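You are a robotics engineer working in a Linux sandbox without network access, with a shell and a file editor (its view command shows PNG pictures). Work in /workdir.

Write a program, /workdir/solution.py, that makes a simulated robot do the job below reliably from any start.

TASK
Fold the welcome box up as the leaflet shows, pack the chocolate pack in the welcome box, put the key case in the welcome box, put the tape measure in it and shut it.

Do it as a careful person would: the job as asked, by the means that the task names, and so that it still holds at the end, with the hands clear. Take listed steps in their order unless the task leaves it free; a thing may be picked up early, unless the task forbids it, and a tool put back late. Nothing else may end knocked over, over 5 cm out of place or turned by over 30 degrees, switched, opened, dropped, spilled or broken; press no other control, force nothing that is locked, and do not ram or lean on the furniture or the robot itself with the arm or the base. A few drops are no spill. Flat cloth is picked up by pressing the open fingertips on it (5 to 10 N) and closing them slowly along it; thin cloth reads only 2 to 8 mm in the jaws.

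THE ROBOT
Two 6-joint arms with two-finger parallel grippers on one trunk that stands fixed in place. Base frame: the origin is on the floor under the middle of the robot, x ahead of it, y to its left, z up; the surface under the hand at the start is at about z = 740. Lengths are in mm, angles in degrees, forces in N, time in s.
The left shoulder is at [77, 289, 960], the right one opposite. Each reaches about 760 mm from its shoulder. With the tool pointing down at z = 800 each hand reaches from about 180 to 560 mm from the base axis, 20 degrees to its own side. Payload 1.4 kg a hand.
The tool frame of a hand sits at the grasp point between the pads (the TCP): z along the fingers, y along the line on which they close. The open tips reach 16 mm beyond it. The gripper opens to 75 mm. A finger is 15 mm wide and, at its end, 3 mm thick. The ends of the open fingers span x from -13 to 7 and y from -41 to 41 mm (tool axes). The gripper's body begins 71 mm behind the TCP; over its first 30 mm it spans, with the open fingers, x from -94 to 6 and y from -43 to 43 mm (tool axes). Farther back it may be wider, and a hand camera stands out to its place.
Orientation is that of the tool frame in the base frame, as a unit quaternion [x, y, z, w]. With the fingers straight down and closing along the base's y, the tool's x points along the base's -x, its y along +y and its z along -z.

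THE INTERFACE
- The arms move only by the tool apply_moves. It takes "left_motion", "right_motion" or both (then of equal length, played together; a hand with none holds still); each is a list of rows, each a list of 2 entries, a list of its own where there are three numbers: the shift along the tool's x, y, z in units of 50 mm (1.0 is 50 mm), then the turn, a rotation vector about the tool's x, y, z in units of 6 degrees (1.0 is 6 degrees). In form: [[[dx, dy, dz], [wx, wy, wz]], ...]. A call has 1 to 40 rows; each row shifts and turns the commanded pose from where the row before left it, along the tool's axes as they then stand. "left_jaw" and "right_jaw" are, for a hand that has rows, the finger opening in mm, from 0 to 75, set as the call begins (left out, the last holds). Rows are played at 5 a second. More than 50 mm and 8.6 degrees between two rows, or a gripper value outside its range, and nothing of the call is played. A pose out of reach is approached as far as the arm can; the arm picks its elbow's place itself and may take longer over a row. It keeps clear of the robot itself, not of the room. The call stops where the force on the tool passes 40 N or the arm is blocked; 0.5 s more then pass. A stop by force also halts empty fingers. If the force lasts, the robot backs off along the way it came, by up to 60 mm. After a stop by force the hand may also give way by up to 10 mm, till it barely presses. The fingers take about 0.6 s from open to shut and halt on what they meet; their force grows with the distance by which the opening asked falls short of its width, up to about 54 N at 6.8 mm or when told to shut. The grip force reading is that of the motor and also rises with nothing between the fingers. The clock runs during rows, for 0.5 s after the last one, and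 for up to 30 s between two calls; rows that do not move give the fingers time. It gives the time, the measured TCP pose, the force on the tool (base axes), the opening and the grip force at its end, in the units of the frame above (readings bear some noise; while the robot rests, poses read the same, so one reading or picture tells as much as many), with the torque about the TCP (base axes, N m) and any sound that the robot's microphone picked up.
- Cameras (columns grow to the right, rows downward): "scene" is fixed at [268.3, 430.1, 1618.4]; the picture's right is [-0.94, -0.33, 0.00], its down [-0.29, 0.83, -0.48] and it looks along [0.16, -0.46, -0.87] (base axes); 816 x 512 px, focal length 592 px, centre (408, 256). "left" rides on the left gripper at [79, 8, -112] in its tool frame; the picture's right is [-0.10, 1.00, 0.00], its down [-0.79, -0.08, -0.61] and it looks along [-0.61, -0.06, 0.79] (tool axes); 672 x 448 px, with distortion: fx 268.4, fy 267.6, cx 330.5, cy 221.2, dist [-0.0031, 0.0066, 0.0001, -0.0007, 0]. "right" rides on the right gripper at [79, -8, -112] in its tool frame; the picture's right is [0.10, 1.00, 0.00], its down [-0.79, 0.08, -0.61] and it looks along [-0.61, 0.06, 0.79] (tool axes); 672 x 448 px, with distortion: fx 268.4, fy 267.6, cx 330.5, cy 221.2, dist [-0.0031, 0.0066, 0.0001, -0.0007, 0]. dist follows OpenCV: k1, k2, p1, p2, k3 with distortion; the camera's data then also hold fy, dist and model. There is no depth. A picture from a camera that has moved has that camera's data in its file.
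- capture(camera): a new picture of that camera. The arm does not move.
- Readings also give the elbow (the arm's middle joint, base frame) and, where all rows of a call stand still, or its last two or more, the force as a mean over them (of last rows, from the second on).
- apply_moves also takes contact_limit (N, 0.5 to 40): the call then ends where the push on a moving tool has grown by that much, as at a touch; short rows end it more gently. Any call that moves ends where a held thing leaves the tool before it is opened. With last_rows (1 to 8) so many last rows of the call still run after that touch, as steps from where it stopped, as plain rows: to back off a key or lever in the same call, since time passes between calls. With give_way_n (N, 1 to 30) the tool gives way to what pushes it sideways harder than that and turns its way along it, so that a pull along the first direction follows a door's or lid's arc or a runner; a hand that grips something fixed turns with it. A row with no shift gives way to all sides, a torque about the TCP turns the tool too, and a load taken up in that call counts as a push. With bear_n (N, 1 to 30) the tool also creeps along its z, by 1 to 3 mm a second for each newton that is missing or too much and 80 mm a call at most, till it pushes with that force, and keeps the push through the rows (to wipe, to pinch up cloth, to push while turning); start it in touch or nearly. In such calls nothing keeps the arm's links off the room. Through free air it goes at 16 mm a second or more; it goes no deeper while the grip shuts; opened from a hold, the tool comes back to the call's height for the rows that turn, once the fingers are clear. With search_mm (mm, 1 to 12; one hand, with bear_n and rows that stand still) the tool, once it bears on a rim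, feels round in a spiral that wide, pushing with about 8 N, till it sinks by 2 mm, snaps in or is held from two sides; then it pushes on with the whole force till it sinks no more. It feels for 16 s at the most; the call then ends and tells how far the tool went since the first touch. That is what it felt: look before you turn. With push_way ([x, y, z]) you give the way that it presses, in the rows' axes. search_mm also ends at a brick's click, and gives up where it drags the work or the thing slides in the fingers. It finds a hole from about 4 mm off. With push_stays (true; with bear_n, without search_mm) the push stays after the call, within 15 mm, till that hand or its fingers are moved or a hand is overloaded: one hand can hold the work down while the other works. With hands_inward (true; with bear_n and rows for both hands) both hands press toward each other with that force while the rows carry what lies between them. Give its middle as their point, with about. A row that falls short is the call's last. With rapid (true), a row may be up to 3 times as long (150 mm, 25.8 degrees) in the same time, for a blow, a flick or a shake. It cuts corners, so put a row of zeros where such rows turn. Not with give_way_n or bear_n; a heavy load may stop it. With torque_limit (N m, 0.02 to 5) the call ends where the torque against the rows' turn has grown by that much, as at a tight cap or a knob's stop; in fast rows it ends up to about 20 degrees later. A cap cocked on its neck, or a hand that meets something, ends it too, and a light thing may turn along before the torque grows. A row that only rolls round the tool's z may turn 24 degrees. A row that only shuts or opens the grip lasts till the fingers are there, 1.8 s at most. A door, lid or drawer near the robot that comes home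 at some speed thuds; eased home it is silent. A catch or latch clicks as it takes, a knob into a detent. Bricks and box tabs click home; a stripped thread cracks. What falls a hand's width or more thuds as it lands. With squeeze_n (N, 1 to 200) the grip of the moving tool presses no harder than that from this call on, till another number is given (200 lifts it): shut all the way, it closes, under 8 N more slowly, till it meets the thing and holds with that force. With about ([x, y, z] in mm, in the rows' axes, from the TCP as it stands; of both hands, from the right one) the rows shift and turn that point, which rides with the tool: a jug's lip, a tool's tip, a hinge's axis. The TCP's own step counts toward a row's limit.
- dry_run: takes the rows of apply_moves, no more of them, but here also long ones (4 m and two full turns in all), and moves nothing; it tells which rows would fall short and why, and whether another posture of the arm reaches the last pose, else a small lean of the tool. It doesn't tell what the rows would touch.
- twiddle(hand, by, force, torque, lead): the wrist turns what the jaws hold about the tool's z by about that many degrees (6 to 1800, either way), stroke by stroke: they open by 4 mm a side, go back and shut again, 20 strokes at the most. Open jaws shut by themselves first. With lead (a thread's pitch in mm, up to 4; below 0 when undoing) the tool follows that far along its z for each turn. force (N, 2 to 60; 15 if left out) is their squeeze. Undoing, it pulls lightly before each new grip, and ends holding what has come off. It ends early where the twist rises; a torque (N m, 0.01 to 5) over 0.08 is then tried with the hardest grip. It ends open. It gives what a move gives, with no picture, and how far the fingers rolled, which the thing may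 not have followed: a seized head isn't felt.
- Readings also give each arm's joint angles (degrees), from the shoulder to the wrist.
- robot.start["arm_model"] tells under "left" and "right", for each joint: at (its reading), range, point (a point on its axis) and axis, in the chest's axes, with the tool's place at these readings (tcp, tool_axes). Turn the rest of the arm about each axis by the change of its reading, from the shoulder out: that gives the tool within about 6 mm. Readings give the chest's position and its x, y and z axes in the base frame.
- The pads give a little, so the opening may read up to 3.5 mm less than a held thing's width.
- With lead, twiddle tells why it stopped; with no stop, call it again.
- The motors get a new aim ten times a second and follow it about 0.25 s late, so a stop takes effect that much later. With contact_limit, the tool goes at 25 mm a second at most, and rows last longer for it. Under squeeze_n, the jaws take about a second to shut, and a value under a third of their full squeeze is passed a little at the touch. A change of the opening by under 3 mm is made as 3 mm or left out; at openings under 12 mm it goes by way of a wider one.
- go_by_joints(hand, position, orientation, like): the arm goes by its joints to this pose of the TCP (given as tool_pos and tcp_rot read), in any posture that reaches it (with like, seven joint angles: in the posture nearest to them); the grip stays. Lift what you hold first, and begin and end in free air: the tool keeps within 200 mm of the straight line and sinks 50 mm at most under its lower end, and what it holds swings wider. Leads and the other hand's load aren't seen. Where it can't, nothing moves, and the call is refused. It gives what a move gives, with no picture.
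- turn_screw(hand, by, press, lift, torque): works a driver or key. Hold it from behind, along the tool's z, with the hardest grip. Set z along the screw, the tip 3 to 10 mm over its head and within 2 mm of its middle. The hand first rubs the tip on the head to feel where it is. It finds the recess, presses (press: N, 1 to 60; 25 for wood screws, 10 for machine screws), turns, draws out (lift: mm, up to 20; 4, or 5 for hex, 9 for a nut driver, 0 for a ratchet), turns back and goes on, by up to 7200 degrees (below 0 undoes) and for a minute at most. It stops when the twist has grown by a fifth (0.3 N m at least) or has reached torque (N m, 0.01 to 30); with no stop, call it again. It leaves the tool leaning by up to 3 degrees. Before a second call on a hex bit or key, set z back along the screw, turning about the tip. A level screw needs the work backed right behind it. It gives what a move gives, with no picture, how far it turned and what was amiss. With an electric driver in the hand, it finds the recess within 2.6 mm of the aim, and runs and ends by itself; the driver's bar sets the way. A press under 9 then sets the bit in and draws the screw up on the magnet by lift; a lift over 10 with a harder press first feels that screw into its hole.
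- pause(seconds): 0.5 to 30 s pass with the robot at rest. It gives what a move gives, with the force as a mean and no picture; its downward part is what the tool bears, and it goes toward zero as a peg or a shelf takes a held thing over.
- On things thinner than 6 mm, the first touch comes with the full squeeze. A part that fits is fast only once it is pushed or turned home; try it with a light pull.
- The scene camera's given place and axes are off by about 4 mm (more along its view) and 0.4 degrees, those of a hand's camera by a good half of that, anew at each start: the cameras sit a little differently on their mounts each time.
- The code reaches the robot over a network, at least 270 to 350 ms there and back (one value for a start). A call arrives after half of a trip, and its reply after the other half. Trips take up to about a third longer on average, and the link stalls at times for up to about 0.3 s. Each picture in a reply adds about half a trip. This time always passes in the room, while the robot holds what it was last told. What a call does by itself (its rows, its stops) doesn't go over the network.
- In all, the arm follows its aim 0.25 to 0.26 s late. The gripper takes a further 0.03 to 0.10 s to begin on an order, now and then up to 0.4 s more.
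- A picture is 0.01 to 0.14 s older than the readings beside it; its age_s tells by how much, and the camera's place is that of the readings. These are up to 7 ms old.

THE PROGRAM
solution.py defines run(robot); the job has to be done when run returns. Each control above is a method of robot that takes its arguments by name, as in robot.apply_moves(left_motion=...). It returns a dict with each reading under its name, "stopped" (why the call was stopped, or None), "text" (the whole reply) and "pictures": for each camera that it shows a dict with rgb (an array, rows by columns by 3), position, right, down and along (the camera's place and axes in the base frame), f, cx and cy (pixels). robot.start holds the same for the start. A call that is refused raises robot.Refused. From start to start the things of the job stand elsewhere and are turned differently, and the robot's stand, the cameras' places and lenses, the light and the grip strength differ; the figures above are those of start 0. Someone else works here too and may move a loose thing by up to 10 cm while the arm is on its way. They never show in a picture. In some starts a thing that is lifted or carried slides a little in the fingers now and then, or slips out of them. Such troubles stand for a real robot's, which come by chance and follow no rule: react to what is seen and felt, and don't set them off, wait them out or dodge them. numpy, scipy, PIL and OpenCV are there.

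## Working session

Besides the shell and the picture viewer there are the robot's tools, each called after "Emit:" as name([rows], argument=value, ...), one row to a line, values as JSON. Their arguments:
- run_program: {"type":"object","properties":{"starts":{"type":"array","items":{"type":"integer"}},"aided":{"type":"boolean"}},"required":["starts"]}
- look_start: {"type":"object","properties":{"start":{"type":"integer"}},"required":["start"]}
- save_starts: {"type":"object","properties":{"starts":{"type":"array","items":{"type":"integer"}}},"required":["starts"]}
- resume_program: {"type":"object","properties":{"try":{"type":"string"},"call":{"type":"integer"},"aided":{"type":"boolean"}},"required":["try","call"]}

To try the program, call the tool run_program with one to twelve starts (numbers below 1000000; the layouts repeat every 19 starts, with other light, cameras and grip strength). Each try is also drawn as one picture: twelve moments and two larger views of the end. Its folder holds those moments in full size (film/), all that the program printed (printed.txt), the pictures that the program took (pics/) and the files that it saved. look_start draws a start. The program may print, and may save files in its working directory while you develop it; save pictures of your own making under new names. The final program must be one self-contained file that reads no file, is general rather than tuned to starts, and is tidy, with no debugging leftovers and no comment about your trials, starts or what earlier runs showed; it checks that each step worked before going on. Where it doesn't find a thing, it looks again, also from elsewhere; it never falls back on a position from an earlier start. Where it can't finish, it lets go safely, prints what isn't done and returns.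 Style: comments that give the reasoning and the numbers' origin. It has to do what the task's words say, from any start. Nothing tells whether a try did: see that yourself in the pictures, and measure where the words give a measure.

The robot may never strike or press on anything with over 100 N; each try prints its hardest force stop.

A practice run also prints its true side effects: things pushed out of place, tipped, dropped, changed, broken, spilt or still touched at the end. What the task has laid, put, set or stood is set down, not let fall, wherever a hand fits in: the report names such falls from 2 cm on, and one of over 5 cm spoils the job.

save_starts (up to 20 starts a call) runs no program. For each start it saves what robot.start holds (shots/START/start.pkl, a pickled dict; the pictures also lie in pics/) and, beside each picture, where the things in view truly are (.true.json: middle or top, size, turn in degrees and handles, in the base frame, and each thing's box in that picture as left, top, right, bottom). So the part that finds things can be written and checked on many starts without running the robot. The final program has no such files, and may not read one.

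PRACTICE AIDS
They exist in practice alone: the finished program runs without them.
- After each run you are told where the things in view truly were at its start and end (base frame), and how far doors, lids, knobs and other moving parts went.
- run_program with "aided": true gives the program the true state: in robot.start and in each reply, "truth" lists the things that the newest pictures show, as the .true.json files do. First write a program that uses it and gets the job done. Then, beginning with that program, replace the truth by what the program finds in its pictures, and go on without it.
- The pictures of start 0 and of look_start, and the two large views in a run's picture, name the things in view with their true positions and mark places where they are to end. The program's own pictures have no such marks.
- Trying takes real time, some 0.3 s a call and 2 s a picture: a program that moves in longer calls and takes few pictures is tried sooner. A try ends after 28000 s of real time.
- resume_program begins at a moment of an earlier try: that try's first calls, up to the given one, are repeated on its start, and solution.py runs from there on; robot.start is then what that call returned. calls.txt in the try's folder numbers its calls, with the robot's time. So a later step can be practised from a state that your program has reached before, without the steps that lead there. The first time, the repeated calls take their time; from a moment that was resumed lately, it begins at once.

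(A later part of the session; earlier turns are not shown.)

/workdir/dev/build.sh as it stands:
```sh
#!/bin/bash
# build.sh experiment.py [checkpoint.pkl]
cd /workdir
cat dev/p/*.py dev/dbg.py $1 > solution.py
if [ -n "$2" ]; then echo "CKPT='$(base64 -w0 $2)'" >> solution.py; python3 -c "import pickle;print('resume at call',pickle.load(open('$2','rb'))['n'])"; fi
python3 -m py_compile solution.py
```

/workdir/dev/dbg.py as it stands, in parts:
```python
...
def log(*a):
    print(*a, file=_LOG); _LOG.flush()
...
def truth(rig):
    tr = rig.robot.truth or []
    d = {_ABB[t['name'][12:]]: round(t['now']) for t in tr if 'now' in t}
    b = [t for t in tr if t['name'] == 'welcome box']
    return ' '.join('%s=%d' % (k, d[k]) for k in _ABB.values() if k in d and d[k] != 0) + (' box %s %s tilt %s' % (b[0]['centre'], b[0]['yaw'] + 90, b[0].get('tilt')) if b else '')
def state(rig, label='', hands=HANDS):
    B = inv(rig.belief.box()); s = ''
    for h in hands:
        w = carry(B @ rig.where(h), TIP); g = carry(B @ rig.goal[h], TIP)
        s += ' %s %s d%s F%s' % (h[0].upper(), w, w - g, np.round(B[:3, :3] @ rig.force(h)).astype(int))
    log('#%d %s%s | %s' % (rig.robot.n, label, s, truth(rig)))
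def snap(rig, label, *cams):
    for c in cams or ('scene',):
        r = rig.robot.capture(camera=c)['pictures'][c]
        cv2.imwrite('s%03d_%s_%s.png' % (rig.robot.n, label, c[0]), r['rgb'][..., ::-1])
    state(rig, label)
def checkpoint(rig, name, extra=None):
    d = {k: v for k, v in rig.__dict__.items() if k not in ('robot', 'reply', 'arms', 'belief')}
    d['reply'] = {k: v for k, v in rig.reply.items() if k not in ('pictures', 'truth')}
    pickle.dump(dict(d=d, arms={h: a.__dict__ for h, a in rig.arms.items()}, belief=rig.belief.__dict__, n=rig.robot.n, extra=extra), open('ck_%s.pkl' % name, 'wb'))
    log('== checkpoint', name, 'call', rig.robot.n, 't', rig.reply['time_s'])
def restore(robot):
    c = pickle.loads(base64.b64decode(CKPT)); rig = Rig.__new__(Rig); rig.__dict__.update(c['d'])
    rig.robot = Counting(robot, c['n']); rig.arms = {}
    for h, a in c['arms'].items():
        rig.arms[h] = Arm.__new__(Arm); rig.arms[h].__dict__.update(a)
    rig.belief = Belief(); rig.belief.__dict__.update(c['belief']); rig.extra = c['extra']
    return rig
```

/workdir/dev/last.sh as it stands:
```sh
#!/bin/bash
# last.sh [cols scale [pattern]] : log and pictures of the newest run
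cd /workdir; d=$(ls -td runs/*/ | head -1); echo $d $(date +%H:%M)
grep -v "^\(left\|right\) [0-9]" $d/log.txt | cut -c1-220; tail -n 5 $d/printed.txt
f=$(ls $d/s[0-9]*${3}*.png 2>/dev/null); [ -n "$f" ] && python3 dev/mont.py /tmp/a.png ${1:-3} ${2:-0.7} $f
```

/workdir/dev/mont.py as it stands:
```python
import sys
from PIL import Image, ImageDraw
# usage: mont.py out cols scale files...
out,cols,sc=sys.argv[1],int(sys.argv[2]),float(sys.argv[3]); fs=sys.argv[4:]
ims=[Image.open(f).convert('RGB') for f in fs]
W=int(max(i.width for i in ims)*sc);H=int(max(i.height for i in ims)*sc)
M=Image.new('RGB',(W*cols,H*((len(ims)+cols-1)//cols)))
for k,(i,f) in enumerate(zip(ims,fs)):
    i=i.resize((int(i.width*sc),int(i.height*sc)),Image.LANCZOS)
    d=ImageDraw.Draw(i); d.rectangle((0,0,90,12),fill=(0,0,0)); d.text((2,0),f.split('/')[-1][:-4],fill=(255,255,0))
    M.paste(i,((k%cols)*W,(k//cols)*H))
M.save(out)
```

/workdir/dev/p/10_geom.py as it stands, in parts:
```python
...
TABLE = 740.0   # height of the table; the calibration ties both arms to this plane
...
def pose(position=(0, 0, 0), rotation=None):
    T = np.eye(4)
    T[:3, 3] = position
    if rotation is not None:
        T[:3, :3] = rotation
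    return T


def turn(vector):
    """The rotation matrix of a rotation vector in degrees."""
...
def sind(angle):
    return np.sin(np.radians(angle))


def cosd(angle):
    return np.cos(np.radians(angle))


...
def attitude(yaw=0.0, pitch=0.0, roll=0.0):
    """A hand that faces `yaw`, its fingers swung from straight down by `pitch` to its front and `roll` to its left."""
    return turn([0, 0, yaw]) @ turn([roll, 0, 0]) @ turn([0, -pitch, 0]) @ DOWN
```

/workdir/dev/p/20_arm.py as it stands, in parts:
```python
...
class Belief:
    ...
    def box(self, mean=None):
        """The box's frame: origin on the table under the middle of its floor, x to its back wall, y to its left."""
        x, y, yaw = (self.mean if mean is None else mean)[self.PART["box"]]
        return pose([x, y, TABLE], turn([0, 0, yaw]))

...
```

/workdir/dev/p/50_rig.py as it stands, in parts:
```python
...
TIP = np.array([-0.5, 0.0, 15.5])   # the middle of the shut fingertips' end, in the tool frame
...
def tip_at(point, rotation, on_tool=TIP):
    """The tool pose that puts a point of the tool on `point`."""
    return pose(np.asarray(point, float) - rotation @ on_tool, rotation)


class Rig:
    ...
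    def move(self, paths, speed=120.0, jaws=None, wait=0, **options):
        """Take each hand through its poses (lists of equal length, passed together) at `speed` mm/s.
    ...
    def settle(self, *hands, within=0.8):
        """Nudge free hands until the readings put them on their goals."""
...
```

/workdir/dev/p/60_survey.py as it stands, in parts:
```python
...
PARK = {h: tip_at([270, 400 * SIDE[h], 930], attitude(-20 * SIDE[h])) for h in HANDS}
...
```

View /workdir/start0/pics/000_scene.png

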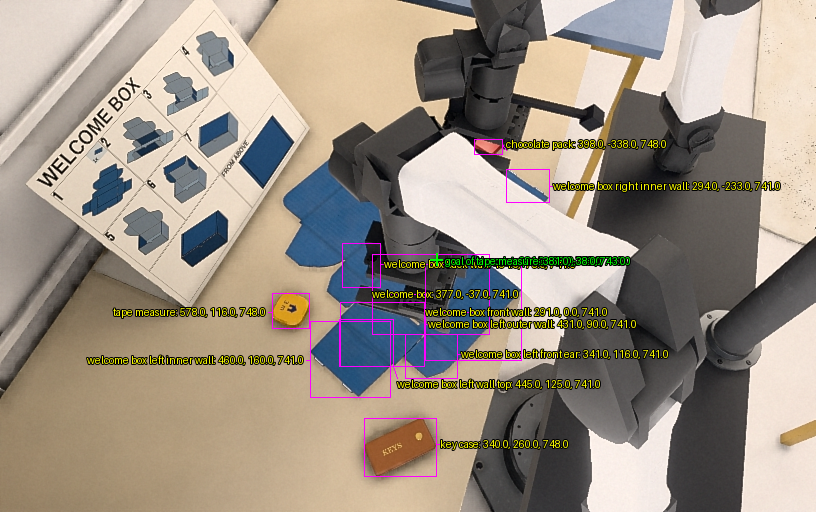

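```bash
cd /workdir; ls runs/006_start6/pics | head -30; python3 - <<'E'
import cv2,numpy as np,glob
im=cv2.imread('shots/0/pics/000_scene.png')
src=np.float32([[25,182],[210,-3],[311,132],[184,306]])
dst=np.float32([[0,0],[1200,0],[1200,800],[0,800]])
cv2.imwrite('/tmp/a.png',cv2.warpPerspective(im,cv2.getPerspectiveTransform(src,dst),(1200,800),flags=cv2.INTER_CUBIC))
E
```

```text
000_left.json
000_left.png
000_right.json
000_right.png
000_scene.json
000_scene.png
004_scene.json
004_scene.png
006_left.json
006_left.png
009_left.json
009_left.png
011_left.json
011_left.png
014_left.json
014_left.png
017_left.json
017_left.png
019_left.json
019_left.png
022_left.json
022_left.png
024_left.json
024_left.png
029_right.json
029_right.png
031_right.json
031_right.png
034_right.json
034_right.png
```

View /tmp/a.png

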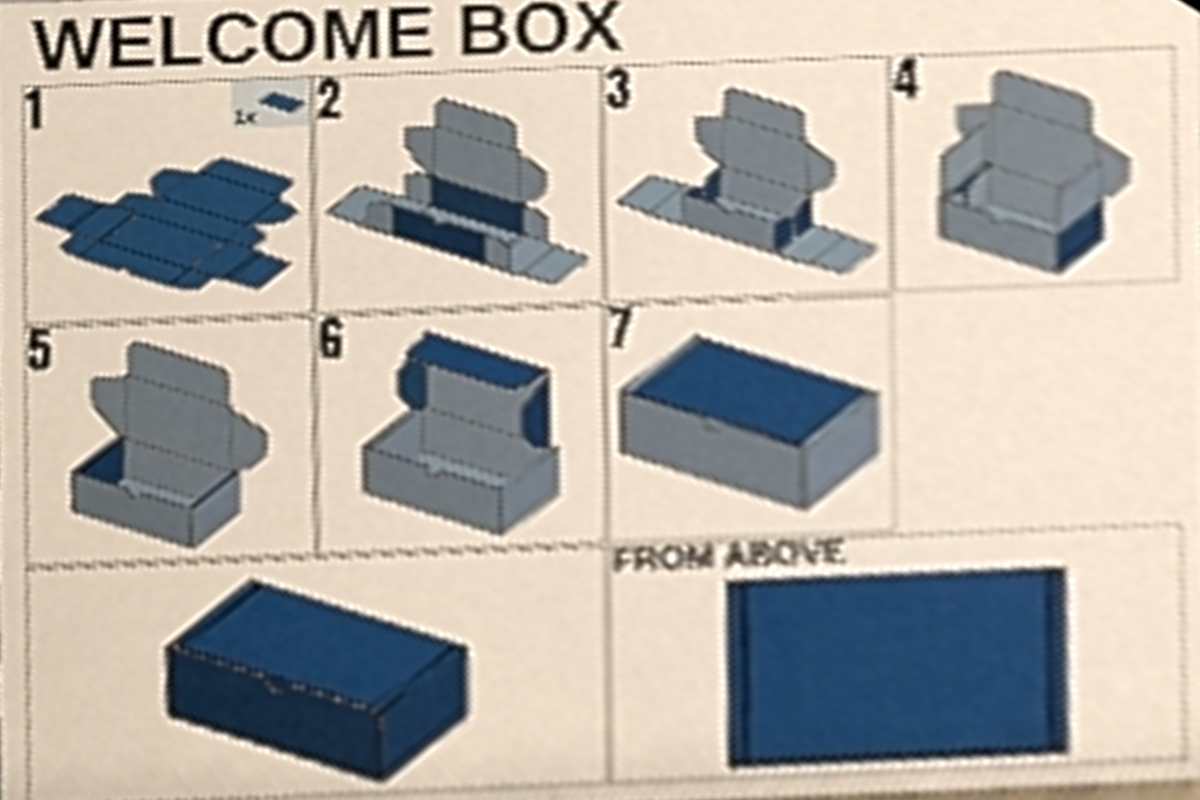

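```bash
cd /workdir; cat > dev/e6.py <<'E'
def run(robot):
    rig=restore(robot)
    B=rig.belief.box()
    Rr=attitude(60,20); 
    rig.move({'right':B@tip_at([35,10,30],Rr)},150,jaws={'right':75})
    rig.move({'right':B@tip_at([35,10,-16],Rr)},60); state(rig,'hold')
    R=attitude(-75,10,8)
    corner=np.array([-0.5,3,15.5])
    def at(u,z,R=R): return B@tip_at([u,45,z],R,corner)
    rig.move({'left':[at(-136,60),at(-136,10)]},150); rig.settle('left'); 
    rig.move({'left':at(-136,-1.5)},30); state(rig,'down')
    rig.move({'left':at(-103,-1.5)},30); snap(rig,'push','left','scene')
    def arc(a): return at(-59.3-68*cosd(a)+24*max(0,1-a/50),68*sind(a)-1-np.clip(a-30,0,30)/2)
    for a in (5,10,20,30,45,60):
        rig.move({'left':arc(a)},30); state(rig,'a%d'%a,['left'])
    snap(rig,'a60','left')
    rig.move({'left':[at(-137,40)]},60); state(rig,'rel',['left'])
    checkpoint(rig,'a60')
E
dev/build.sh dev/e6.py runs/006_start6/ck_cal.pkl
```

```text
resume at call 38
```

Emit:
resume_program(try="006_start6", call=38, aided=true)

```text
start 6: the program crashed; ended at 96 s after 15 calls; force stops 0; side effects: welcome box is still touched; welcome box back is still touched; picture: runs/010_start6/film.png
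truly, at the start (base frame, mm): welcome box middle [368.0, -5.0, 741.0], turned -96.0 degrees; chocolate pack middle [411.0, -416.0, 748.0], turned -123.0 degrees; welcome box inside top [372.0, -6.0, 743.0], turned -96.0 degrees; key case middle [436.0, 300.0, 748.0], turned 118.0 degrees; tape measure middle [299.0, 187.0, 748.0], turned -18.0 degrees; welcome box right outer wall middle [353.0, -142.0, 741.0], turned to -0.0 degrees (shut 90.0, open 0.0); welcome box right front ear middle [263.0, -121.0, 741.0], turned to -0.0 degrees (shut 90.0, open 0.0); welcome box left front ear middle [290.0, 130.0, 741.0], turned to -0.0 degrees (shut 90.0, open 0.0); welcome box right wall top middle [349.0, -180.0, 741.0], turned to 0.0 degrees (shut 90.0, open 0.0); welcome box left outer wall middle [383.0, 132.0, 741.0], turned to -0.0 degrees (shut 90.0, open 0.0); welcome box front wall middle [276.0, 5.0, 741.0], turned to 0.0 degrees (shut 90.0, open 0.0); welcome box left wall top middle [387.0, 170.0, 741.0], turned to 0.0 degrees (shut 90.0, open 0.0); welcome box right inner wall middle [345.0, -217.0, 741.0], turned to 0.0 degrees (shut 90.0, open 0.0); welcome box left inner wall middle [391.0, 207.0, 741.0], turned to 0.0 degrees (shut 90.0, open 0.0); welcome box right back ear middle [446.0, -141.0, 741.0], turned to 0.0 degrees (shut 90.0, open 0.0); welcome box back wall middle [461.0, -15.0, 741.0], turned to -0.0 degrees (shut 90.0, open 0.0)
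truly, at the end (base frame, mm): welcome box middle [370.0, -4.0, 741.0], turned -96.0 degrees; chocolate pack middle [411.0, -416.0, 748.0], turned -123.0 degrees; welcome box inside top [374.0, -5.0, 743.0], turned -96.0 degrees; key case middle [436.0, 300.0, 748.0], turned 118.0 degrees; tape measure middle [299.0, 187.0, 748.0], turned -17.0 degrees; welcome box back wall middle [463.0, -15.0, 741.0], turned to -0.0 degrees (shut 90.0, open 0.0); welcome box front wall middle [278.0, 6.0, 741.0], turned to 0.0 degrees (shut 90.0, open 0.0); welcome box left front ear middle [293.0, 132.0, 742.0], turned to 0.0 degrees (shut 90.0, open 0.0); welcome box left outer wall middle [386.0, 133.0, 742.0], turned to 0.0 degrees (shut 90.0, open 0.0); welcome box left back ear middle [476.0, 111.0, 742.0], turned to 0.0 degrees (shut 90.0, open 0.0); welcome box right back ear middle [448.0, -140.0, 742.0], turned to 0.0 degrees (shut 90.0, open 0.0); welcome box right outer wall middle [355.0, -141.0, 741.0], turned to 0.0 degrees (shut 90.0, open 0.0); welcome box lid middle [555.0, -25.0, 741.0], turned to 0.0 degrees (shut 90.0, open 0.0); welcome box left wall top middle [390.0, 171.0, 742.0], turned to -0.0 degrees (shut 90.0, open 0.0); welcome box right front ear middle [264.0, -119.0, 742.0], turned to 0.0 degrees (shut 90.0, open 0.0); welcome box right wall top middle [350.0, -179.0, 742.0], turned to -0.0 degrees (shut 90.0, open 0.0)
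truly, parts that move: welcome box right outer wall turns from 90 (shut) to 0 (open) degrees: -0 at the start, -0 to -0 on the way, 0 at the end; welcome box right front ear turns from 90 (shut) to 0 (open) degrees: -0 at the start, -0 to -0 on the way, 0 at the end; welcome box left front ear turns from 90 (shut) to 0 (open) degrees: -0 at the start, -0 to -0 on the way, 0 at the end; welcome box right wall top turns from 90 (shut) to 0 (open) degrees: 0 at the start, 0 to 0 on the way, -0 at the end; welcome box left outer wall turns from 90 (shut) to 0 (open) degrees: -0 at the start, -0 to -0 on the way, 0 at the end; welcome box front wall turns from 90 (shut) to 0 (open) degrees: 0 at the start, 0 to 0 on the way, 0 at the end; welcome box left wall top turns from 90 (shut) to 0 (open) degrees: 0 at the start, 0 to 0 on the way, -0 at the end; welcome box right inner wall turns from 90 (shut) to 0 (open) degrees: 0 at the start, 0 to 0 on the way, 0 at the end
Traceback (most recent call last):
  File "solution.py", line 703, in run
    rig.move({'left':arc(a)},30); state(rig,'a%d'%a,['left'])
    ~~~~~~~~^^^^^^^^^^^^^^^^^^^^
  File "solution.py", line 547, in move
    return self._send(rows, jaws, options)
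           ~~~~~~~~~~^^^^^^^^^^^^^^^^^^^^^
  File "solution.py", line 508, in _send
    raise GiveUp("an arm fell short of its pose")
<run_path>.GiveUp: an arm fell short of its pose
```

```bash
cd /workdir; dev/last.sh 3 0.7
```

```text
runs/010_start6/ 20:14
#40 hold L [-141.3  391.1  193.6] d[-0.1  0.5  3.6] F[1 0 0] R [33.6 11.9  2.1] d[-1.4  1.9 18.1] F[-1 -3 14] |  box [368.0, -5.0, 741.0] -6.0 tilt 0
#45 down L [-139.8   45.9   -0.8] d[-0.9  1.7  1.1] F[-1  1  7] R [34.  11.6  2.2] d[-1.   1.6 18.2] F[-1 -3 12] |  box [368.0, -5.0, 741.0] -6.0 tilt 0
#48 push L [-132.7   47.    -0.8] d[-26.8   2.8   1.1] F[-4 -1  5] R [34.1 11.7  2.1] d[-0.9  1.7 18.1] F[-1 -3 13] |  box [370.0, -5.0, 741.0] -6.0 tilt 0
#49 a5 L [-126.5   49.8    1.3] d[-18.2   5.5  -3.2] F[-2 -1  1] |  box [370.0, -4.0, 741.0] -6.0 tilt 0
#50 a10 L [-117.7   47.8    9.6] d[-7.8  3.6 -0.8] F[0 0 0] |  box [370.0, -4.0, 741.0] -6.0 tilt 0
#51 a20 L [-112.3   42.9   23.3] d[-0.7 -1.4  1.5] F[1 0 0] |  box [370.0, -4.0, 741.0] -6.0 tilt 0
#52 a30 L [-111.2   43.7   33.2] d[ 0.2 -0.5  0.6] F[0 0 0] |  box [370.0, -4.0, 741.0] -6.0 tilt 0
   #53 ['left hand out of reach, approached as far as the arm can: row 2 (row 2: the arm would meet the other arm; short by 4.0 mm and 0.0 degrees)']
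    return self._send(rows, jaws, options)
           ~~~~~~~~~~^^^^^^^^^^^^^^^^^^^^^
  File "solution.py", line 508, in _send
    raise GiveUp("an arm fell short of its pose")
<run_path>.GiveUp: an arm fell short of its pose
```

```bash
cd /workdir; ls runs/010_start6; python3 dev/mont.py /tmp/a.png 2 1.2 runs/010_start6/s0*png
```

```text
calls.txt
film
film.png
log.txt
pics
printed.txt
s047_push_l.png
s048_push_s.png
solution.py
```

View /tmp/a.png

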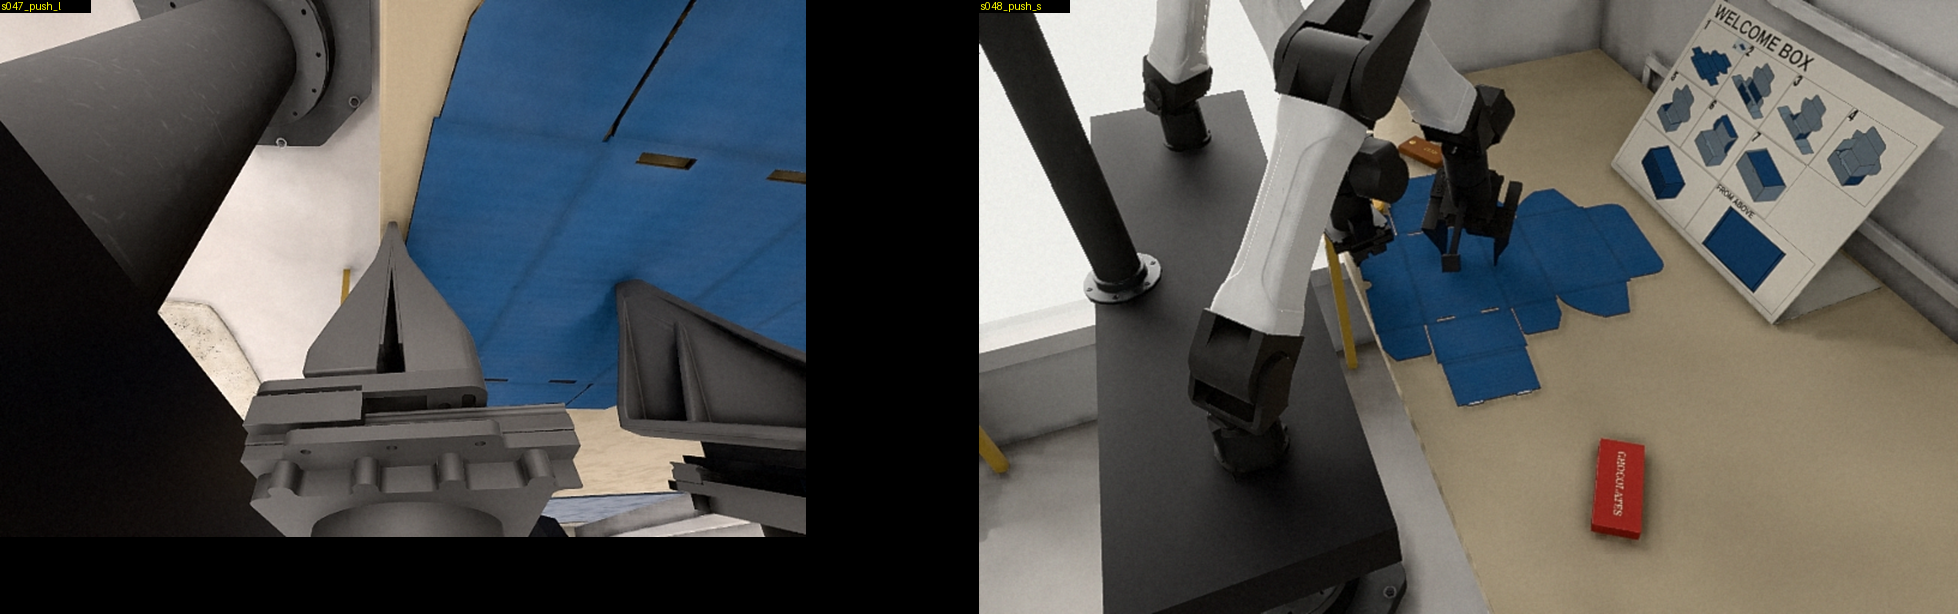

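```bash
cd /workdir; for d in 006 008; do echo == $d; grep -v "^\(left\|right\) [0-9]" runs/${d}_start6/log.txt | sed 's/ R \[.*|/ |/; s/box \[.*//' | cut -c1-150; done; cat dev/e4.py; sed -n '/^def run/,$p' runs/008_start6/solution.py | cut -c1-200 | head -30
```

```text
== 006
[378.   0.  -6.] 0.666816846390845 173 [371.8  -3.9  -6.5]
left camera shift [ 0.2  1.1 -1. ]
right camera shift [-3.   1.2 -0.2]
#38 done L [-141.3  390.9  193.4] d[-0.1  0.3  3.4] F[0 0 0] |  
== checkpoint cal call 38 t 72.2
#40 hold L [-141.3  391.1  193.5] d[-0.1  0.5  3.5] F[0 0 0] |  
   #41 ["left hand out of reach, approached as far as the arm can: row 13 (row 13: the arm would meet the robot's body; short by 13.0 mm and 3.0 degre
   #42 ["left hand out of reach, approached as far as the arm can: row 1 (row 1: the arm would meet the robot's body; short by 10.0 mm and 2.0 degrees
#47 down L [-129.7   61.4   61.9] d[ 7.9  6.4 63.4] F[0 0 1] |  
#49 push L [-113.3   54.6   62.5] d[ 9.3 -0.4 64. ] F[ 1 -1  0] |  
#50 a10 L [-111.8   57.9   78.8] d[ 9.1  2.9 65.9] F[-1  0 -1] |  
#51 a20 L [-109.1   58.6   87.6] d[ 9.2  3.6 64.5] F[ 0 -1  0] |  
#53 a20 L [-109.1   58.6   87.6] d[ 9.2  3.6 64.5] F[ 0 -1  0] |  
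#54 a40 L [-98.2  59.8 106.2] d[ 9.7  4.8 65.2] F[ 0 -2  0] |  
#55 a60 L [-82.1  62.4 119.8] d[ 9.8  7.4 65.4] F[-1 -1 -1] |  
#56 a90 L [-52.2  65.8 127.2] d[ 9.7 10.8 64.7] F[-1  0  1] |  
#58 a90 L [-52.2  65.8 127.2] d[ 9.7 10.8 64.7] F[-1  0  1] |  
#59 a110 L [-32.3  65.2 121.5] d[ 9.1 10.2 62.7] F[ 0 -1 -1] |  
#62 rel L [-133.9   60.9  116.5] d[ 8.7  5.9 63. ] F[0 0 0] |  
#63 pause L [-134.1   61.1  116.4] d[ 8.5  6.1 62.9] F[0 0 0] |  
#64 pause L [-134.3   61.1  116.4] d[ 8.3  6.1 62.9] F[ 0 -1  0] |  
#65 pause L [-134.5   61.2  116.4] d[ 8.1  6.2 62.9] F[0 1 0] |  
== 008
#40 hold L [-141.3  391.1  193.6] d[-0.1  0.5  3.6] F[1 0 0] |  
#45 down0 L [ -1.1 257.5  -1.3] d[-1.1 -0.5 -0.3] F[-1  0  0] |  
#47 push0 L [ -1.2 245.7  -1.3] d[-1.2 12.7 -0.3] F[0 3 2] |  
#48 up6 L [ -0.7 245.7   4.8] d[-0.7 12.7 -1.2] F[1 2 0] | Lo=2 Lt=1 Li=1 
#50 lift0 L [ -1.  243.7  19.3] d[-1.  12.7 -0.7] F[-1  3  0] | Lo=4 Lt=4 Li=4 
#51 rel L [ -0.6 266.4  20.6] d[-0.6  1.4  0.6] F[-1  0  0] | Li=1 
#56 down1 L [ -3.1 235.9   3.7] d[-3.1  0.4 -0.1] F[1 1 2] | Li=1 
#58 push1 L [ -2.4 223.7   3. ] d[-2.4 13.2 -0.8] F[1 3 2] | Li=1 
#59 up6 L [ -2.4 223.5   7.9] d[-2.4 13.  -2.9] F[-1  3  0] | Lo=2 Li=1 
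#61 lift1 L [ -2.5 221.9  23.4] d[-2.5 13.4 -1.3] F[0 3 0] | Lo=5 Lt=4 Li=3 
#62 rel L [ -0.3 244.1  24.9] d[-0.3  1.6  0.2] F[ 0 -1  0] | Li=1 
#67 down2 L [ -0.2 239.2  10.4] d[-0.2  1.1 -0.1] F[-1  0  2] | Li=1 
#69 push2 L [  0.2 225.9  10.3] d[ 0.2 12.8 -0.2] F[1 4 3] | Li=1 
#70 up6 L [ -0.6 225.7  13.2] d[-0.6 12.6 -4.3] F[-1  4  0] | Lo=1 Li=1 
#72 lift2 L [ -0.3 224.7  27.5] d[-0.3 13.6 -4. ] F[-2  1 -1] | Lo=5 Lt=3 Li=2 
#73 rel L [ -1.9 248.9  28.8] d[-1.9  3.8 -2.7] F[ 0 -1  0] | Lt=1 Li=1 
#78 down3 L [ -2.6 241.1  16.5] d[-2.6 -0.6  1.2] F[1 0 2] | Lt=1 Li=1 
#80 push3 L [ -1.1 228.9  15.6] d[-1.1 12.1  0.3] F[1 6 3] | Lt=1 Li=1 
#81 up6 L [ -1.7 228.9  16.8] d[-1.7 12.1 -5.5] F[ 0  3 -1] | Lt=1 Li=1 
#83 lift3 L [ -1.5 223.5  31.8] d[-1.5  8.8 -4.5] F[0 0 0] | Lt=1 Li=1 
#84 rel L [ -0.9 250.3  36.3] d[-0.9  1.6  0.1] F[0 0 0] | Lt=1 Li=1 
#88 down4 L [  0.6 246.3  29. ] d[ 0.6 -0.9  9.7] F[-1  0  4] | Lt=1 Li=1 
#90 push4 L [ -0.5 225.   28. ] d[-0.5  2.8  8.7] F[0 2 4] | Lt=1 Li=1 
#91 up6 L [ -0.9 222.2  28.5] d[-0.9 -0.   2.2] F[0 0 1] | Lt=1 Li=1 
#93 lift4 L [ -0.6 219.4  40. ] d[-0.6 -0.8 -0.3] F[0 0 0] | Lt=1 Li=1 
#94 rel L [ -0.  254.5  40.8] d[-0.   0.3  0.5] F[-1 -1  0] | Lt=1 Li=1 
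def run(robot):
    rig=Rig(Counting(robot)); survey(rig); state(rig,'done'); checkpoint(rig,'cal')
    B=rig.belief.box()
    for h in HANDS:
        R=attitude(-45*SIDE[h])
        rig.move({h:B@tip_at([-10,40*SIDE[h],20],R)},150); state(rig,'above',[h]); rig.settle(h); state(rig,'settled',[h])
        for z in (8,5,3,1,-1,-3,-6,-10,-3,3,8):
            rig.move({h:B@tip_at([-10,40*SIDE[h],z],R)},30,wait=2); state(rig,'z%d'%z,[h])
        rig.move({h:[B@tip_at([-10,40*SIDE[h],60],R),PARK[h]]},150)
def run(robot):
    rig=restore(robot)
    B=rig.belief.box()
    Rr=attitude(50,20); 
    rig.move({'right':B@tip_at([0,30,30],Rr)},150)
    rig.move({'right':B@tip_at([0,30,-14],Rr)},60); state(rig,'hold')
    for k,(jaw,roll,push) in enumerate(((0,-5,15),(40,-12,15),(40,-30,15),(40,-45,15),(40,-62,15))):
        R=attitude(0,0,roll)
        corner=np.array([-0.5,jaw/2+3,15.5]) if jaw else np.array([-.5,0,15.5])
        def at(v,z,R=R): return B@tip_at([0,v,z],R,corner)
        rig.move({'left':[at(258,40),at(258,8)]},150,jaws={'left':jaw}); rig.settle('left'); 
        rig.move({'left':at(258,-1)},30); state(rig,'down%d'%k,['left'])
        rig.move({'left':at(248-push,-1)},30); snap(rig,'push%d'%k,'left')
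        rig.move({'left':at(248-push,6)},15); state(rig,'up6',['left'])
        rig.move({'left':at(246-push,20)},30); snap(rig,'lift%d'%k,'left')
        rig.move({'left':[at(265,20)]},60); state(rig,'rel',['left'])
CKPT='gASVy3oAAAAAAAB9lCiMAWSUfZQojAZjYW1lcmGUfZQojARsZWZ0lIwWbnVtcHkuX2NvcmUubXVsdGlhcnJheZSMDF9yZWNvbnN0cnVjdJSTlIwFbnVtcHmUjAduZGFycmF5lJOUSwCFlEMBYpSHlFKUKEsBSwRLBIaUaAmMBWR0eXBllJOUjAJmOJSJiIeUUp
```

```bash
cd /workdir; cat > dev/e6.py <<'E'
def run(robot):
    rig=restore(robot)
    B=rig.belief.box()
    Rr=attitude(50,20); 
    rig.move({'right':B@tip_at([0,-50,30],Rr)},150,jaws={'right':75})
    rig.move({'right':B@tip_at([0,-50,-16],Rr)},60); state(rig,'hold')
    jaw=70
    corner=np.array([-0.5,jaw/2+3,15.5]); pad=np.array([-0.5,jaw/2,15.5])
    def at(v,z,roll,on=corner): return B@tip_at([0,v,z],attitude(0,0,roll),on)
    rig.move({'left':[at(258,60,-20),at(258,8,-20)]},150,jaws={'left':jaw}); rig.settle('left'); 
    rig.move({'left':at(258,-1,-20)},30)
    rig.move({'left':at(233,-1,-20)},30)
    def arc(a,r,roll): return at(103+r*cosd(a),r*sind(a),roll,pad)
    for a in (3,10,20,30,40,50):
        rig.move({'left':arc(a,128,-20-a/5)},40); state(rig,'a%d'%a,['left'])
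    snap(rig,'a50','left')
    def al(a,r=120): return arc(a,r,max(a-90,-30))
    rig.move({'left':al(60)},40); state(rig,'a60',['left'])
    for top in (60,90,110,130):
        rig.move({'left':[al(a) for a in range(60,top+1,5)]},60); state(rig,'top%d'%top,['left'])
        if top==60: continue
        snap(rig,'a%d'%top,'left')
        for a in range(top-10,top-50,-10):
            rig.move({'left':al(a)},60); state(rig,'  back%d'%a,['left'])
E
dev/build.sh dev/e6.py runs/006_start6/ck_cal.pkl
```

```text
resume at call 38
```

Emit:
resume_program(try="006_start6", call=38, aided=true)

```text
start 6: the program crashed; ended at 102 s after 18 calls; force stops 0; side effects: welcome box is still touched; picture: runs/011_start6/film.png
truly, at the start (base frame, mm): welcome box middle [368.0, -5.0, 741.0], turned -96.0 degrees; chocolate pack middle [411.0, -416.0, 748.0], turned -123.0 degrees; welcome box inside top [372.0, -6.0, 743.0], turned -96.0 degrees; key case middle [436.0, 300.0, 748.0], turned 118.0 degrees; tape measure middle [299.0, 187.0, 748.0], turned -18.0 degrees; welcome box right outer wall middle [353.0, -142.0, 741.0], turned to -0.0 degrees (shut 90.0, open 0.0); welcome box right front ear middle [263.0, -121.0, 741.0], turned to -0.0 degrees (shut 90.0, open 0.0); welcome box left front ear middle [290.0, 130.0, 741.0], turned to -0.0 degrees (shut 90.0, open 0.0); welcome box right wall top middle [349.0, -180.0, 741.0], turned to 0.0 degrees (shut 90.0, open 0.0); welcome box left outer wall middle [383.0, 132.0, 741.0], turned to -0.0 degrees (shut 90.0, open 0.0); welcome box front wall middle [276.0, 5.0, 741.0], turned to 0.0 degrees (shut 90.0, open 0.0); welcome box left wall top middle [387.0, 170.0, 741.0], turned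 to 0.0 degrees (shut 90.0, open 0.0); welcome box right inner wall middle [345.0, -217.0, 741.0], turned to 0.0 degrees (shut 90.0, open 0.0); welcome box left inner wall middle [391.0, 207.0, 741.0], turned to 0.0 degrees (shut 90.0, open 0.0); welcome box right back ear middle [446.0, -141.0, 741.0], turned to 0.0 degrees (shut 90.0, open 0.0); welcome box back wall middle [461.0, -15.0, 741.0], turned to -0.0 degrees (shut 90.0, open 0.0)
truly, at the end (base frame, mm): welcome box middle [368.0, -5.0, 741.0], turned -96.0 degrees; chocolate pack middle [411.0, -416.0, 748.0], turned -123.0 degrees; welcome box inside top [372.0, -5.0, 743.0], turned -96.0 degrees; key case middle [436.0, 300.0, 748.0], turned 118.0 degrees; tape measure middle [299.0, 187.0, 748.0], turned -18.0 degrees; welcome box right outer wall middle [353.0, -142.0, 742.0], turned to 0.0 degrees (shut 90.0, open 0.0); welcome box front wall middle [276.0, 5.0, 742.0], turned to 0.0 degrees (shut 90.0, open 0.0); welcome box back wall middle [462.0, -15.0, 741.0], turned to -0.0 degrees (shut 90.0, open 0.0); welcome box right front ear middle [263.0, -121.0, 742.0], turned to 0.0 degrees (shut 90.0, open 0.0); welcome box right back ear middle [446.0, -141.0, 742.0], turned to 0.0 degrees (shut 90.0, open 0.0); welcome box right wall top middle [349.0, -180.0, 742.0], turned to -0.0 degrees (shut 90.0, open 0.0); welcome box left outer wall middle [383.0, 132.0, 742.0], turned to 0.2 degrees (shut 90.0, open 0.0); welcome box right inner wall middle [345.0, -217.0, 742.0], turned to -0.0 degrees (shut 90.0, open 0.0); welcome box left wall top middle [388.0, 170.0, 742.0], turned to -0.3 degrees (shut 90.0, open 0.0); welcome box left back ear middle [474.0, 111.0, 742.0], turned to 0.0 degrees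 (shut 90.0, open 0.0); welcome box left front ear middle [291.0, 131.0, 742.0], turned to -0.0 degrees (shut 90.0, open 0.0)
truly, parts that move: welcome box right outer wall turns from 90 (shut) to 0 (open) degrees: -0 at the start, -0 to -0 on the way, 0 at the end; welcome box right front ear turns from 90 (shut) to 0 (open) degrees: -0 at the start, -0 to -0 on the way, 0 at the end; welcome box left front ear turns from 90 (shut) to 0 (open) degrees: -0 at the start, -0 to -0 on the way, -0 at the end; welcome box right wall top turns from 90 (shut) to 0 (open) degrees: 0 at the start, 0 to 0 on the way, -0 at the end; welcome box left outer wall turns from 90 (shut) to 0 (open) degrees: -0 at the start, -0 to 5.1 on the way, 0.2 at the end; welcome box front wall turns from 90 (shut) to 0 (open) degrees: 0 at the start, 0 to 0 on the way, 0 at the end; welcome box left wall top turns from 90 (shut) to 0 (open) degrees: 0 at the start, -0.3 to 3.3 on the way, -0.3 at the end; welcome box right inner wall turns from 90 (shut) to 0 (open) degrees: 0 at the start, 0 to 0 on the way, -0 at the end
Traceback (most recent call last):
  File "solution.py", line 708, in run
    rig.move({'left':[al(a) for a in range(60,top+1,5)]},60); state(rig,'top%d'%top,['left'])
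    ~~~~~~~~^^^^^^^^^^^^^^^^^^^^^^^^^^^^^^^^^^^^^^^^^^^^^^^^
  File "solution.py", line 547, in move
    return self._send(rows, jaws, options)
           ~~~~~~~~~~^^^^^^^^^^^^^^^^^^^^^
  File "solution.py", line 508, in _send
    raise GiveUp("an arm fell short of its pose")
<run_path>.GiveUp: an arm fell short of its pose
```

```bash
cd /workdir; dev/last.sh 3 0.7 | sed 's/box \[.*//'
```

```text
runs/011_start6/ 20:17
#40 hold L [-141.3  391.1  193.6] d[-0.1  0.5  3.6] F[1 0 0] R [  0.  -50.8   1.5] d[ 0.  -0.8 17.5] F[-2 -5 16] |  
#47 a3 L [ -0.2 210.3  16.1] d[-0.2 12.2 -2.9] F[0 1 0] | Lo=2 
#48 a10 L [ -0.  208.4  32.3] d[-0.  11.8 -3. ] F[0 4 0] | Lo=5 Lt=3 Li=3 
#49 a20 L [  0.6 194.7  58.6] d[0.6 3.4 0.6] F[0 0 0] |  
#50 a30 L [  0.5 183.1  81.7] d[0.5 0.7 2.4] F[-1  1  0] |  
#51 a40 L [ -0.2 170.6 100.9] d[-0.2  0.5  2.1] F[0 0 0] |  
#52 a50 L [ -0.2 156.  117.3] d[-0.2  1.1  1.7] F[ 1  0 -1] |  
#53 a50 L [ -0.2 156.  117.3] d[-0.2  1.1  1.7] F[ 1  0 -1] R [  0.2 -50.9   1.6] d[ 0.2 -0.9 17.6] F[-3 -3 16] |  
#54 a60 L [  1.3 132.4 121.6] d[ 1.3 -0.3  0.2] F[1 0 0] |  
#55 top60 L [  1.3 132.5 121.5] d[ 1.3 -0.2  0.1] F[-1  0  0] |  
   #56 ['left hand out of reach, approached as far as the arm can: row 13 (row 13: the arm would meet the other arm; short by 6.0 mm and 3.0 degrees)']
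    return self._send(rows, jaws, options)
           ~~~~~~~~~~^^^^^^^^^^^^^^^^^^^^^
  File "solution.py", line 508, in _send
    raise GiveUp("an arm fell short of its pose")
<run_path>.GiveUp: an arm fell short of its pose
```

```bash
cd /workdir; cat > dev/e6.py <<'E'
def run(robot):
    rig=restore(robot)
    B=rig.belief.box()
    Rr=attitude(50,20); 
    rig.move({'right':B@tip_at([0,-20,30],Rr)},150,jaws={'right':75})
    rig.move({'right':B@tip_at([0,-20,-22],Rr)},60); state(rig,'hold')
    jaw=60
    corner=np.array([-0.5,jaw/2+3,15.5]); pad=np.array([-0.5,jaw/2,15.5])
    def at(v,z,roll,on=corner): return B@tip_at([0,v,z],attitude(0,0,roll),on)
    for roll,pre,speed,step in ((-6,14,30,3),(-6,28,30,3),(-20,28,30,3),(-6,20,150,25)):
        log('roll',roll,'pre',pre,'speed',speed)
        rig.move({'left':[at(262,60,roll),at(262,8,roll)]},150,jaws={'left':jaw}); rig.settle('left'); 
        rig.move({'left':at(262,-1.5,roll)},30)
        rig.move({'left':at(245.5-pre,-1.5,roll,pad)},30); state(rig,'push',['left'])
        def arc(a): return at(103+(142.5-pre)*cosd(a),(142.5-pre)*sind(a),roll-a/2,pad)
        for a in range(step,52,step):
            rig.move({'left':[arc(b) for b in np.linspace(a-step,a,1+step//3)[1:]]},speed); state(rig,'a%d'%a,['left'])
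            if 'Lo' not in truth(rig) and a>5: break
        else:
            snap(rig,'top','left')
        rig.move({'left':at(262,100,roll)},100); state(rig,'rel',['left'])
E
dev/build.sh dev/e6.py runs/006_start6/ck_cal.pkl
```

```text
resume at call 38
```

Emit:
resume_program(try="006_start6", call=38, aided=true)

```text
start 6: the program ran to its end; ended at 151 s after 53 calls; force stops 0; side effects: welcome box is still touched; picture: runs/012_start6/film.png
truly, at the start (base frame, mm): welcome box middle [368.0, -5.0, 741.0], turned -96.0 degrees; chocolate pack middle [411.0, -416.0, 748.0], turned -123.0 degrees; welcome box inside top [372.0, -6.0, 743.0], turned -96.0 degrees; key case middle [436.0, 300.0, 748.0], turned 118.0 degrees; tape measure middle [299.0, 187.0, 748.0], turned -18.0 degrees; welcome box right outer wall middle [353.0, -142.0, 741.0], turned to -0.0 degrees (shut 90.0, open 0.0); welcome box right front ear middle [263.0, -121.0, 741.0], turned to -0.0 degrees (shut 90.0, open 0.0); welcome box left front ear middle [290.0, 130.0, 741.0], turned to -0.0 degrees (shut 90.0, open 0.0); welcome box right wall top middle [349.0, -180.0, 741.0], turned to 0.0 degrees (shut 90.0, open 0.0); welcome box left outer wall middle [383.0, 132.0, 741.0], turned to -0.0 degrees (shut 90.0, open 0.0); welcome box front wall middle [276.0, 5.0, 741.0], turned to 0.0 degrees (shut 90.0, open 0.0); welcome box left wall top middle [387.0, 170.0, 741.0], turned to 0.0 degrees (shut 90.0, open 0.0); welcome box right inner wall middle [345.0, -217.0, 741.0], turned to 0.0 degrees (shut 90.0, open 0.0); welcome box left inner wall middle [391.0, 207.0, 741.0], turned to 0.0 degrees (shut 90.0, open 0.0); welcome box right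 back ear middle [446.0, -141.0, 741.0], turned to 0.0 degrees (shut 90.0, open 0.0); welcome box back wall middle [461.0, -15.0, 741.0], turned to -0.0 degrees (shut 90.0, open 0.0)
truly, at the end (base frame, mm): welcome box middle [369.0, -5.0, 741.0], turned -96.0 degrees; chocolate pack middle [411.0, -416.0, 748.0], turned -123.0 degrees; welcome box inside top [373.0, -5.0, 743.0], turned -96.0 degrees; key case middle [436.0, 300.0, 748.0], turned 118.0 degrees; tape measure middle [299.0, 187.0, 748.0], turned -18.0 degrees; welcome box front wall middle [276.0, 5.0, 742.0], turned to 0.0 degrees (shut 90.0, open 0.0); welcome box left inner wall middle [392.0, 204.0, 765.0], turned to 0.2 degrees (shut 90.0, open 0.0); welcome box back wall middle [462.0, -15.0, 742.0], turned to 0.0 degrees (shut 90.0, open 0.0); welcome box right outer wall middle [354.0, -142.0, 742.0], turned to 0.0 degrees (shut 90.0, open 0.0); welcome box left wall top middle [388.0, 169.0, 752.0], turned to 12.0 degrees (shut 90.0, open 0.0); welcome box right front ear middle [263.0, -120.0, 742.0], turned to 0.0 degrees (shut 90.0, open 0.0); welcome box right back ear middle [447.0, -140.0, 742.0], turned to 0.0 degrees (shut 90.0, open 0.0); welcome box left outer wall middle [384.0, 132.0, 746.0], turned to 7.7 degrees (shut 90.0, open 0.0); welcome box right wall top middle [350.0, -180.0, 742.0], turned to 0.0 degrees (shut 90.0, open 0.0); welcome box left front ear middle [291.0, 131.0, 742.0], turned to 0.0 degrees (shut 90.0, open 0.0); welcome box left back ear middle [474.0, 111.0, 742.0], turned to 0.0 degrees (shut 90.0, open 0.0)
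truly, parts that move: welcome box right outer wall turns from 90 (shut) to 0 (open) degrees: -0 at the start, -0 to -0 on the way, 0 at the end; welcome box right front ear turns from 90 (shut) to 0 (open) degrees: -0 at the start, -0 to -0 on the way, 0 at the end; welcome box left front ear turns from 90 (shut) to 0 (open) degrees: -0 at the start, -0 to -0 on the way, 0 at the end; welcome box right wall top turns from 90 (shut) to 0 (open) degrees: 0 at the start, 0 to 0 on the way, 0 at the end; welcome box left outer wall turns from 90 (shut) to 0 (open) degrees: -0 at the start, -0 to 29.9 on the way, 7.7 at the end; welcome box front wall turns from 90 (shut) to 0 (open) degrees: 0 at the start, 0 to 0 on the way, 0 at the end; welcome box left wall top turns from 90 (shut) to 0 (open) degrees: 0 at the start, -0.3 to 29.2 on the way, 12 at the end; welcome box right inner wall turns from 90 (shut) to 0 (open) degrees: 0 at the start, 0 to 0 on the way, -0 at the end
```

```bash
cd /workdir; dev/last.sh 3 0.7 | sed 's/box \[.*//'
```

```text
runs/012_start6/ 20:21
#40 hold L [-141.3  391.1  193.6] d[-0.1  0.5  3.6] F[1 0 0] R [ -0.4 -19.8   1.3] d[-0.4  0.2 23.3] F[-2 -5 18] |  
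roll -6 pre 14 speed 30
#46 push L [  0.4 213.4   1.1] d[ 0.4 11.7 -0.5] F[-1  3  1] |  
#47 a3 L [ -0.2 213.6  10.5] d[-0.2 12.1 -0.1] F[0 3 0] | Lo=2 Lt=1 Li=1 
#48 a6 L [ -0.2 213.   17.5] d[-0.2 11.8 -0.6] F[0 1 0] | Lo=4 Lt=2 Li=2 
#49 a9 L [ -0.2 212.3  24. ] d[-0.2 11.8 -1.6] F[-1  4  0] | Lo=5 Lt=4 Li=3 
#50 a12 L [  0.1 211.2  31.7] d[ 0.1 11.9 -1.3] F[-1  2  0] | Lo=6 Lt=5 Li=4 
#51 a15 L [ -0.  209.6  39.4] d[-0.  11.7 -0.8] F[ 0  2 -1] | Lo=8 Lt=6 Li=6 
#52 a18 L [  1.1 198.1  48.2] d[1.1 1.9 0.7] F[0 1 0] |  
#53 rel L [  2.4 227.8 103.1] d[ 2.4 -1.4 -0.3] F[ 1 -1 -2] |  
roll -6 pre 28 speed 30
#59 push L [  0.9 212.2   0.6] d[ 0.9 24.5 -1. ] F[0 6 4] | Li=1 
#60 a3 L [  0.5 212.1   7.6] d[ 0.5 24.5 -2.3] F[-1  5  0] | Lo=2 Lt=1 Li=1 
#61 a6 L [  0.7 211.8  15.1] d[ 0.7 24.5 -1.5] F[0 4 0] | Lo=3 Lt=3 Li=3 
#62 a9 L [  0.9 211.1  21.2] d[ 0.9 24.5 -2.2] F[ 1  5 -1] | Lo=3 Lt=5 Li=4 
#63 a12 L [  0.8 209.9  28.6] d[ 0.8 24.3 -1.4] F[0 4 0] | Lo=4 Lt=6 Li=6 
#64 a15 L [  1.  208.2  36. ] d[ 1.  23.7 -0.6] F[1 4 0] | Lo=5 Lt=8 Li=8 
#65 a18 L [  1.  206.6  41.9] d[ 1.  23.7 -1.3] F[2 4 1] | Lo=5 Lt=10 Li=10 
#66 a21 L [  0.8 204.4  47. ] d[ 0.8 23.3 -2.6] F[0 4 2] | Lo=6 Lt=12 Li=11 
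#67 a24 L [  0.6 201.3  54. ] d[ 0.6 22.3 -1.8] F[0 3 1] | Lo=6 Lt=14 Li=14 
#68 a27 L [  0.9 197.8  60.6] d[ 0.9 21.  -1.4] F[0 3 1] | Lo=6 Lt=18 Li=15 
#69 a30 L [  1.2 191.5  68.2] d[ 1.2 17.4  0.2] F[2 4 1] | Lo=6 Lt=26 Li=15 
#70 a33 L [  1.1 183.9  74.6] d[ 1.1 12.6  0.7] F[0 1 0] | Lo=1 Lt=20 
#71 a36 L [  2.  169.2  80.2] d[2.  1.  0.7] F[0 0 0] | Lt=11 Li=-1 
#72 rel L [  1.4 229.  104.1] d[ 1.4 -0.2  0.7] F[1 0 0] | Lt=11 Li=-1 
roll -20 pre 28 speed 30
#78 push L [  0.8 209.8   8.2] d[ 0.8 20.5 -0.5] F[0 6 6] | Lt=11 Li=-1 
#79 a3 L [  0.9 209.4  12.7] d[ 0.9 20.  -4.3] F[0 4 0] | Lt=12 
#80 a6 L [  1.3 206.2  21.8] d[ 1.3 16.9 -1.9] F[1 3 1] | Lt=18 Li=3 
#81 rel L [  0.5 232.2 111. ] d[ 0.5  1.2 -0.3] F[0 0 0] | Lt=13 Li=1 
roll -6 pre 20 speed 150
#87 push L [  0.5 211.8   1.6] d[ 0.5 16.1 -0. ] F[-1  4  2] | Lt=10 
#88 a25 L [  0.6 191.7  60.3] d[ 0.6  6.1 -1. ] F[-1  1 -1] | Lo=9 Lt=28 Li=8 
#89 a50 L [  1.2 160.7 107. ] d[ 1.2  4.7 -2.3] F[ 0  1 -1] | Lo=30 Lt=29 Li=9 
#90 top L [  1.2 160.7 107. ] d[ 1.2  4.7 -2.3] F[ 0  1 -1] R [ -0.2 -19.2   1.3] d[-0.2  0.8 23.3] F[-3 -5 18] | Lo=30 Lt=29 Li=9 
#91 rel L [  0.8 227.5 103.6] d[ 0.8 -1.7  0.2] F[-1  0  0] | Lo=8 Lt=12 
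```

```bash
cd /workdir; cat >> dev/dbg.py <<'E'
def true_angles(rig):
    return {t['name'][12:].replace(' wall', '').replace(' flap', '').replace('lid wing', 'wing'): t['now'] for t in rig.robot.truth if 'now' in t}
def true_box(rig):
    b = [t for t in rig.robot.truth if t['name'] == 'welcome box'][0]
    return pose([*b['centre'][:2], TABLE], turn([0, 0, b['yaw'] + 90]))
E
cat > dev/e6.py <<'E'
def run(robot):
    rig=restore(robot)
    B=rig.belief.box()
    Rr=attitude(50,20); 
    rig.move({'right':B@tip_at([0,-20,30],Rr)},150,jaws={'right':75})
    rig.move({'right':B@tip_at([0,-20,-22],Rr)},60); state(rig,'hold')
    jaw=60
    corner=np.array([-0.5,jaw/2+3,15.5]); pad=np.array([-0.5,jaw/2,15.5])
    def at(v,z,roll,on=corner): return B@tip_at([0,v,z],attitude(0,0,roll),on)
    roll,pre=-6,28
    rig.move({'left':[at(262,60,roll),at(262,8,roll)]},150,jaws={'left':jaw}); rig.settle('left'); 
    rig.move({'left':at(262,-1.5,roll)},30)
    rig.move({'left':at(245.5-pre,-1.5,roll,pad)},30); state(rig,'push',['left'])
    def arc(a): return at(103+(142.5-pre)*cosd(a),(142.5-pre)*sind(a),roll-a/2,pad)
    rig.move({'left':[arc(b) for b in range(3,46,3)]},80); state(rig,'a45',['left'])
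    rig.move({'left':at(262,100,roll)},100); state(rig,'rel',['left'])
    rig.move({'right':[B@tip_at([0,-20,40],Rr),PARK['right']]},150); snap(rig,'set','scene')
    checkpoint(rig,'set')
    def grip(a,r): return at(172.5+r*cosd(a),1.4+r*sind(a),a-90,TIP)
    now=45
    for top in (60,90,110,130,145):
        rig.move({'left':[grip(now,100),grip(now,40)]},100,jaws={'left':50})
        rig.move({},jaws={'left':0},wait=5); state(rig,'pinch',['left'])
        rig.move({'left':[grip(a,40) for a in np.linspace(now,top,8)[1:]]},100); state(rig,'top%d'%top,['left'])
        now=max(45,top-25)
        rig.move({'left':[grip(a,40) for a in np.linspace(top,now,4)[1:]]},100); state(rig,'back%d'%now,['left'])
        rig.move({'left':[grip(now,40),grip(now,100)]},100,jaws={'left':50}); state(rig,'rel',['left'])
        rig.reply=rig.robot.pause(seconds=20); state(rig,'pause',['left'])
    snap(rig,'end','scene','left')
E
dev/build.sh dev/e6.py runs/006_start6/ck_cal.pkl
```

```text
resume at call 38
```

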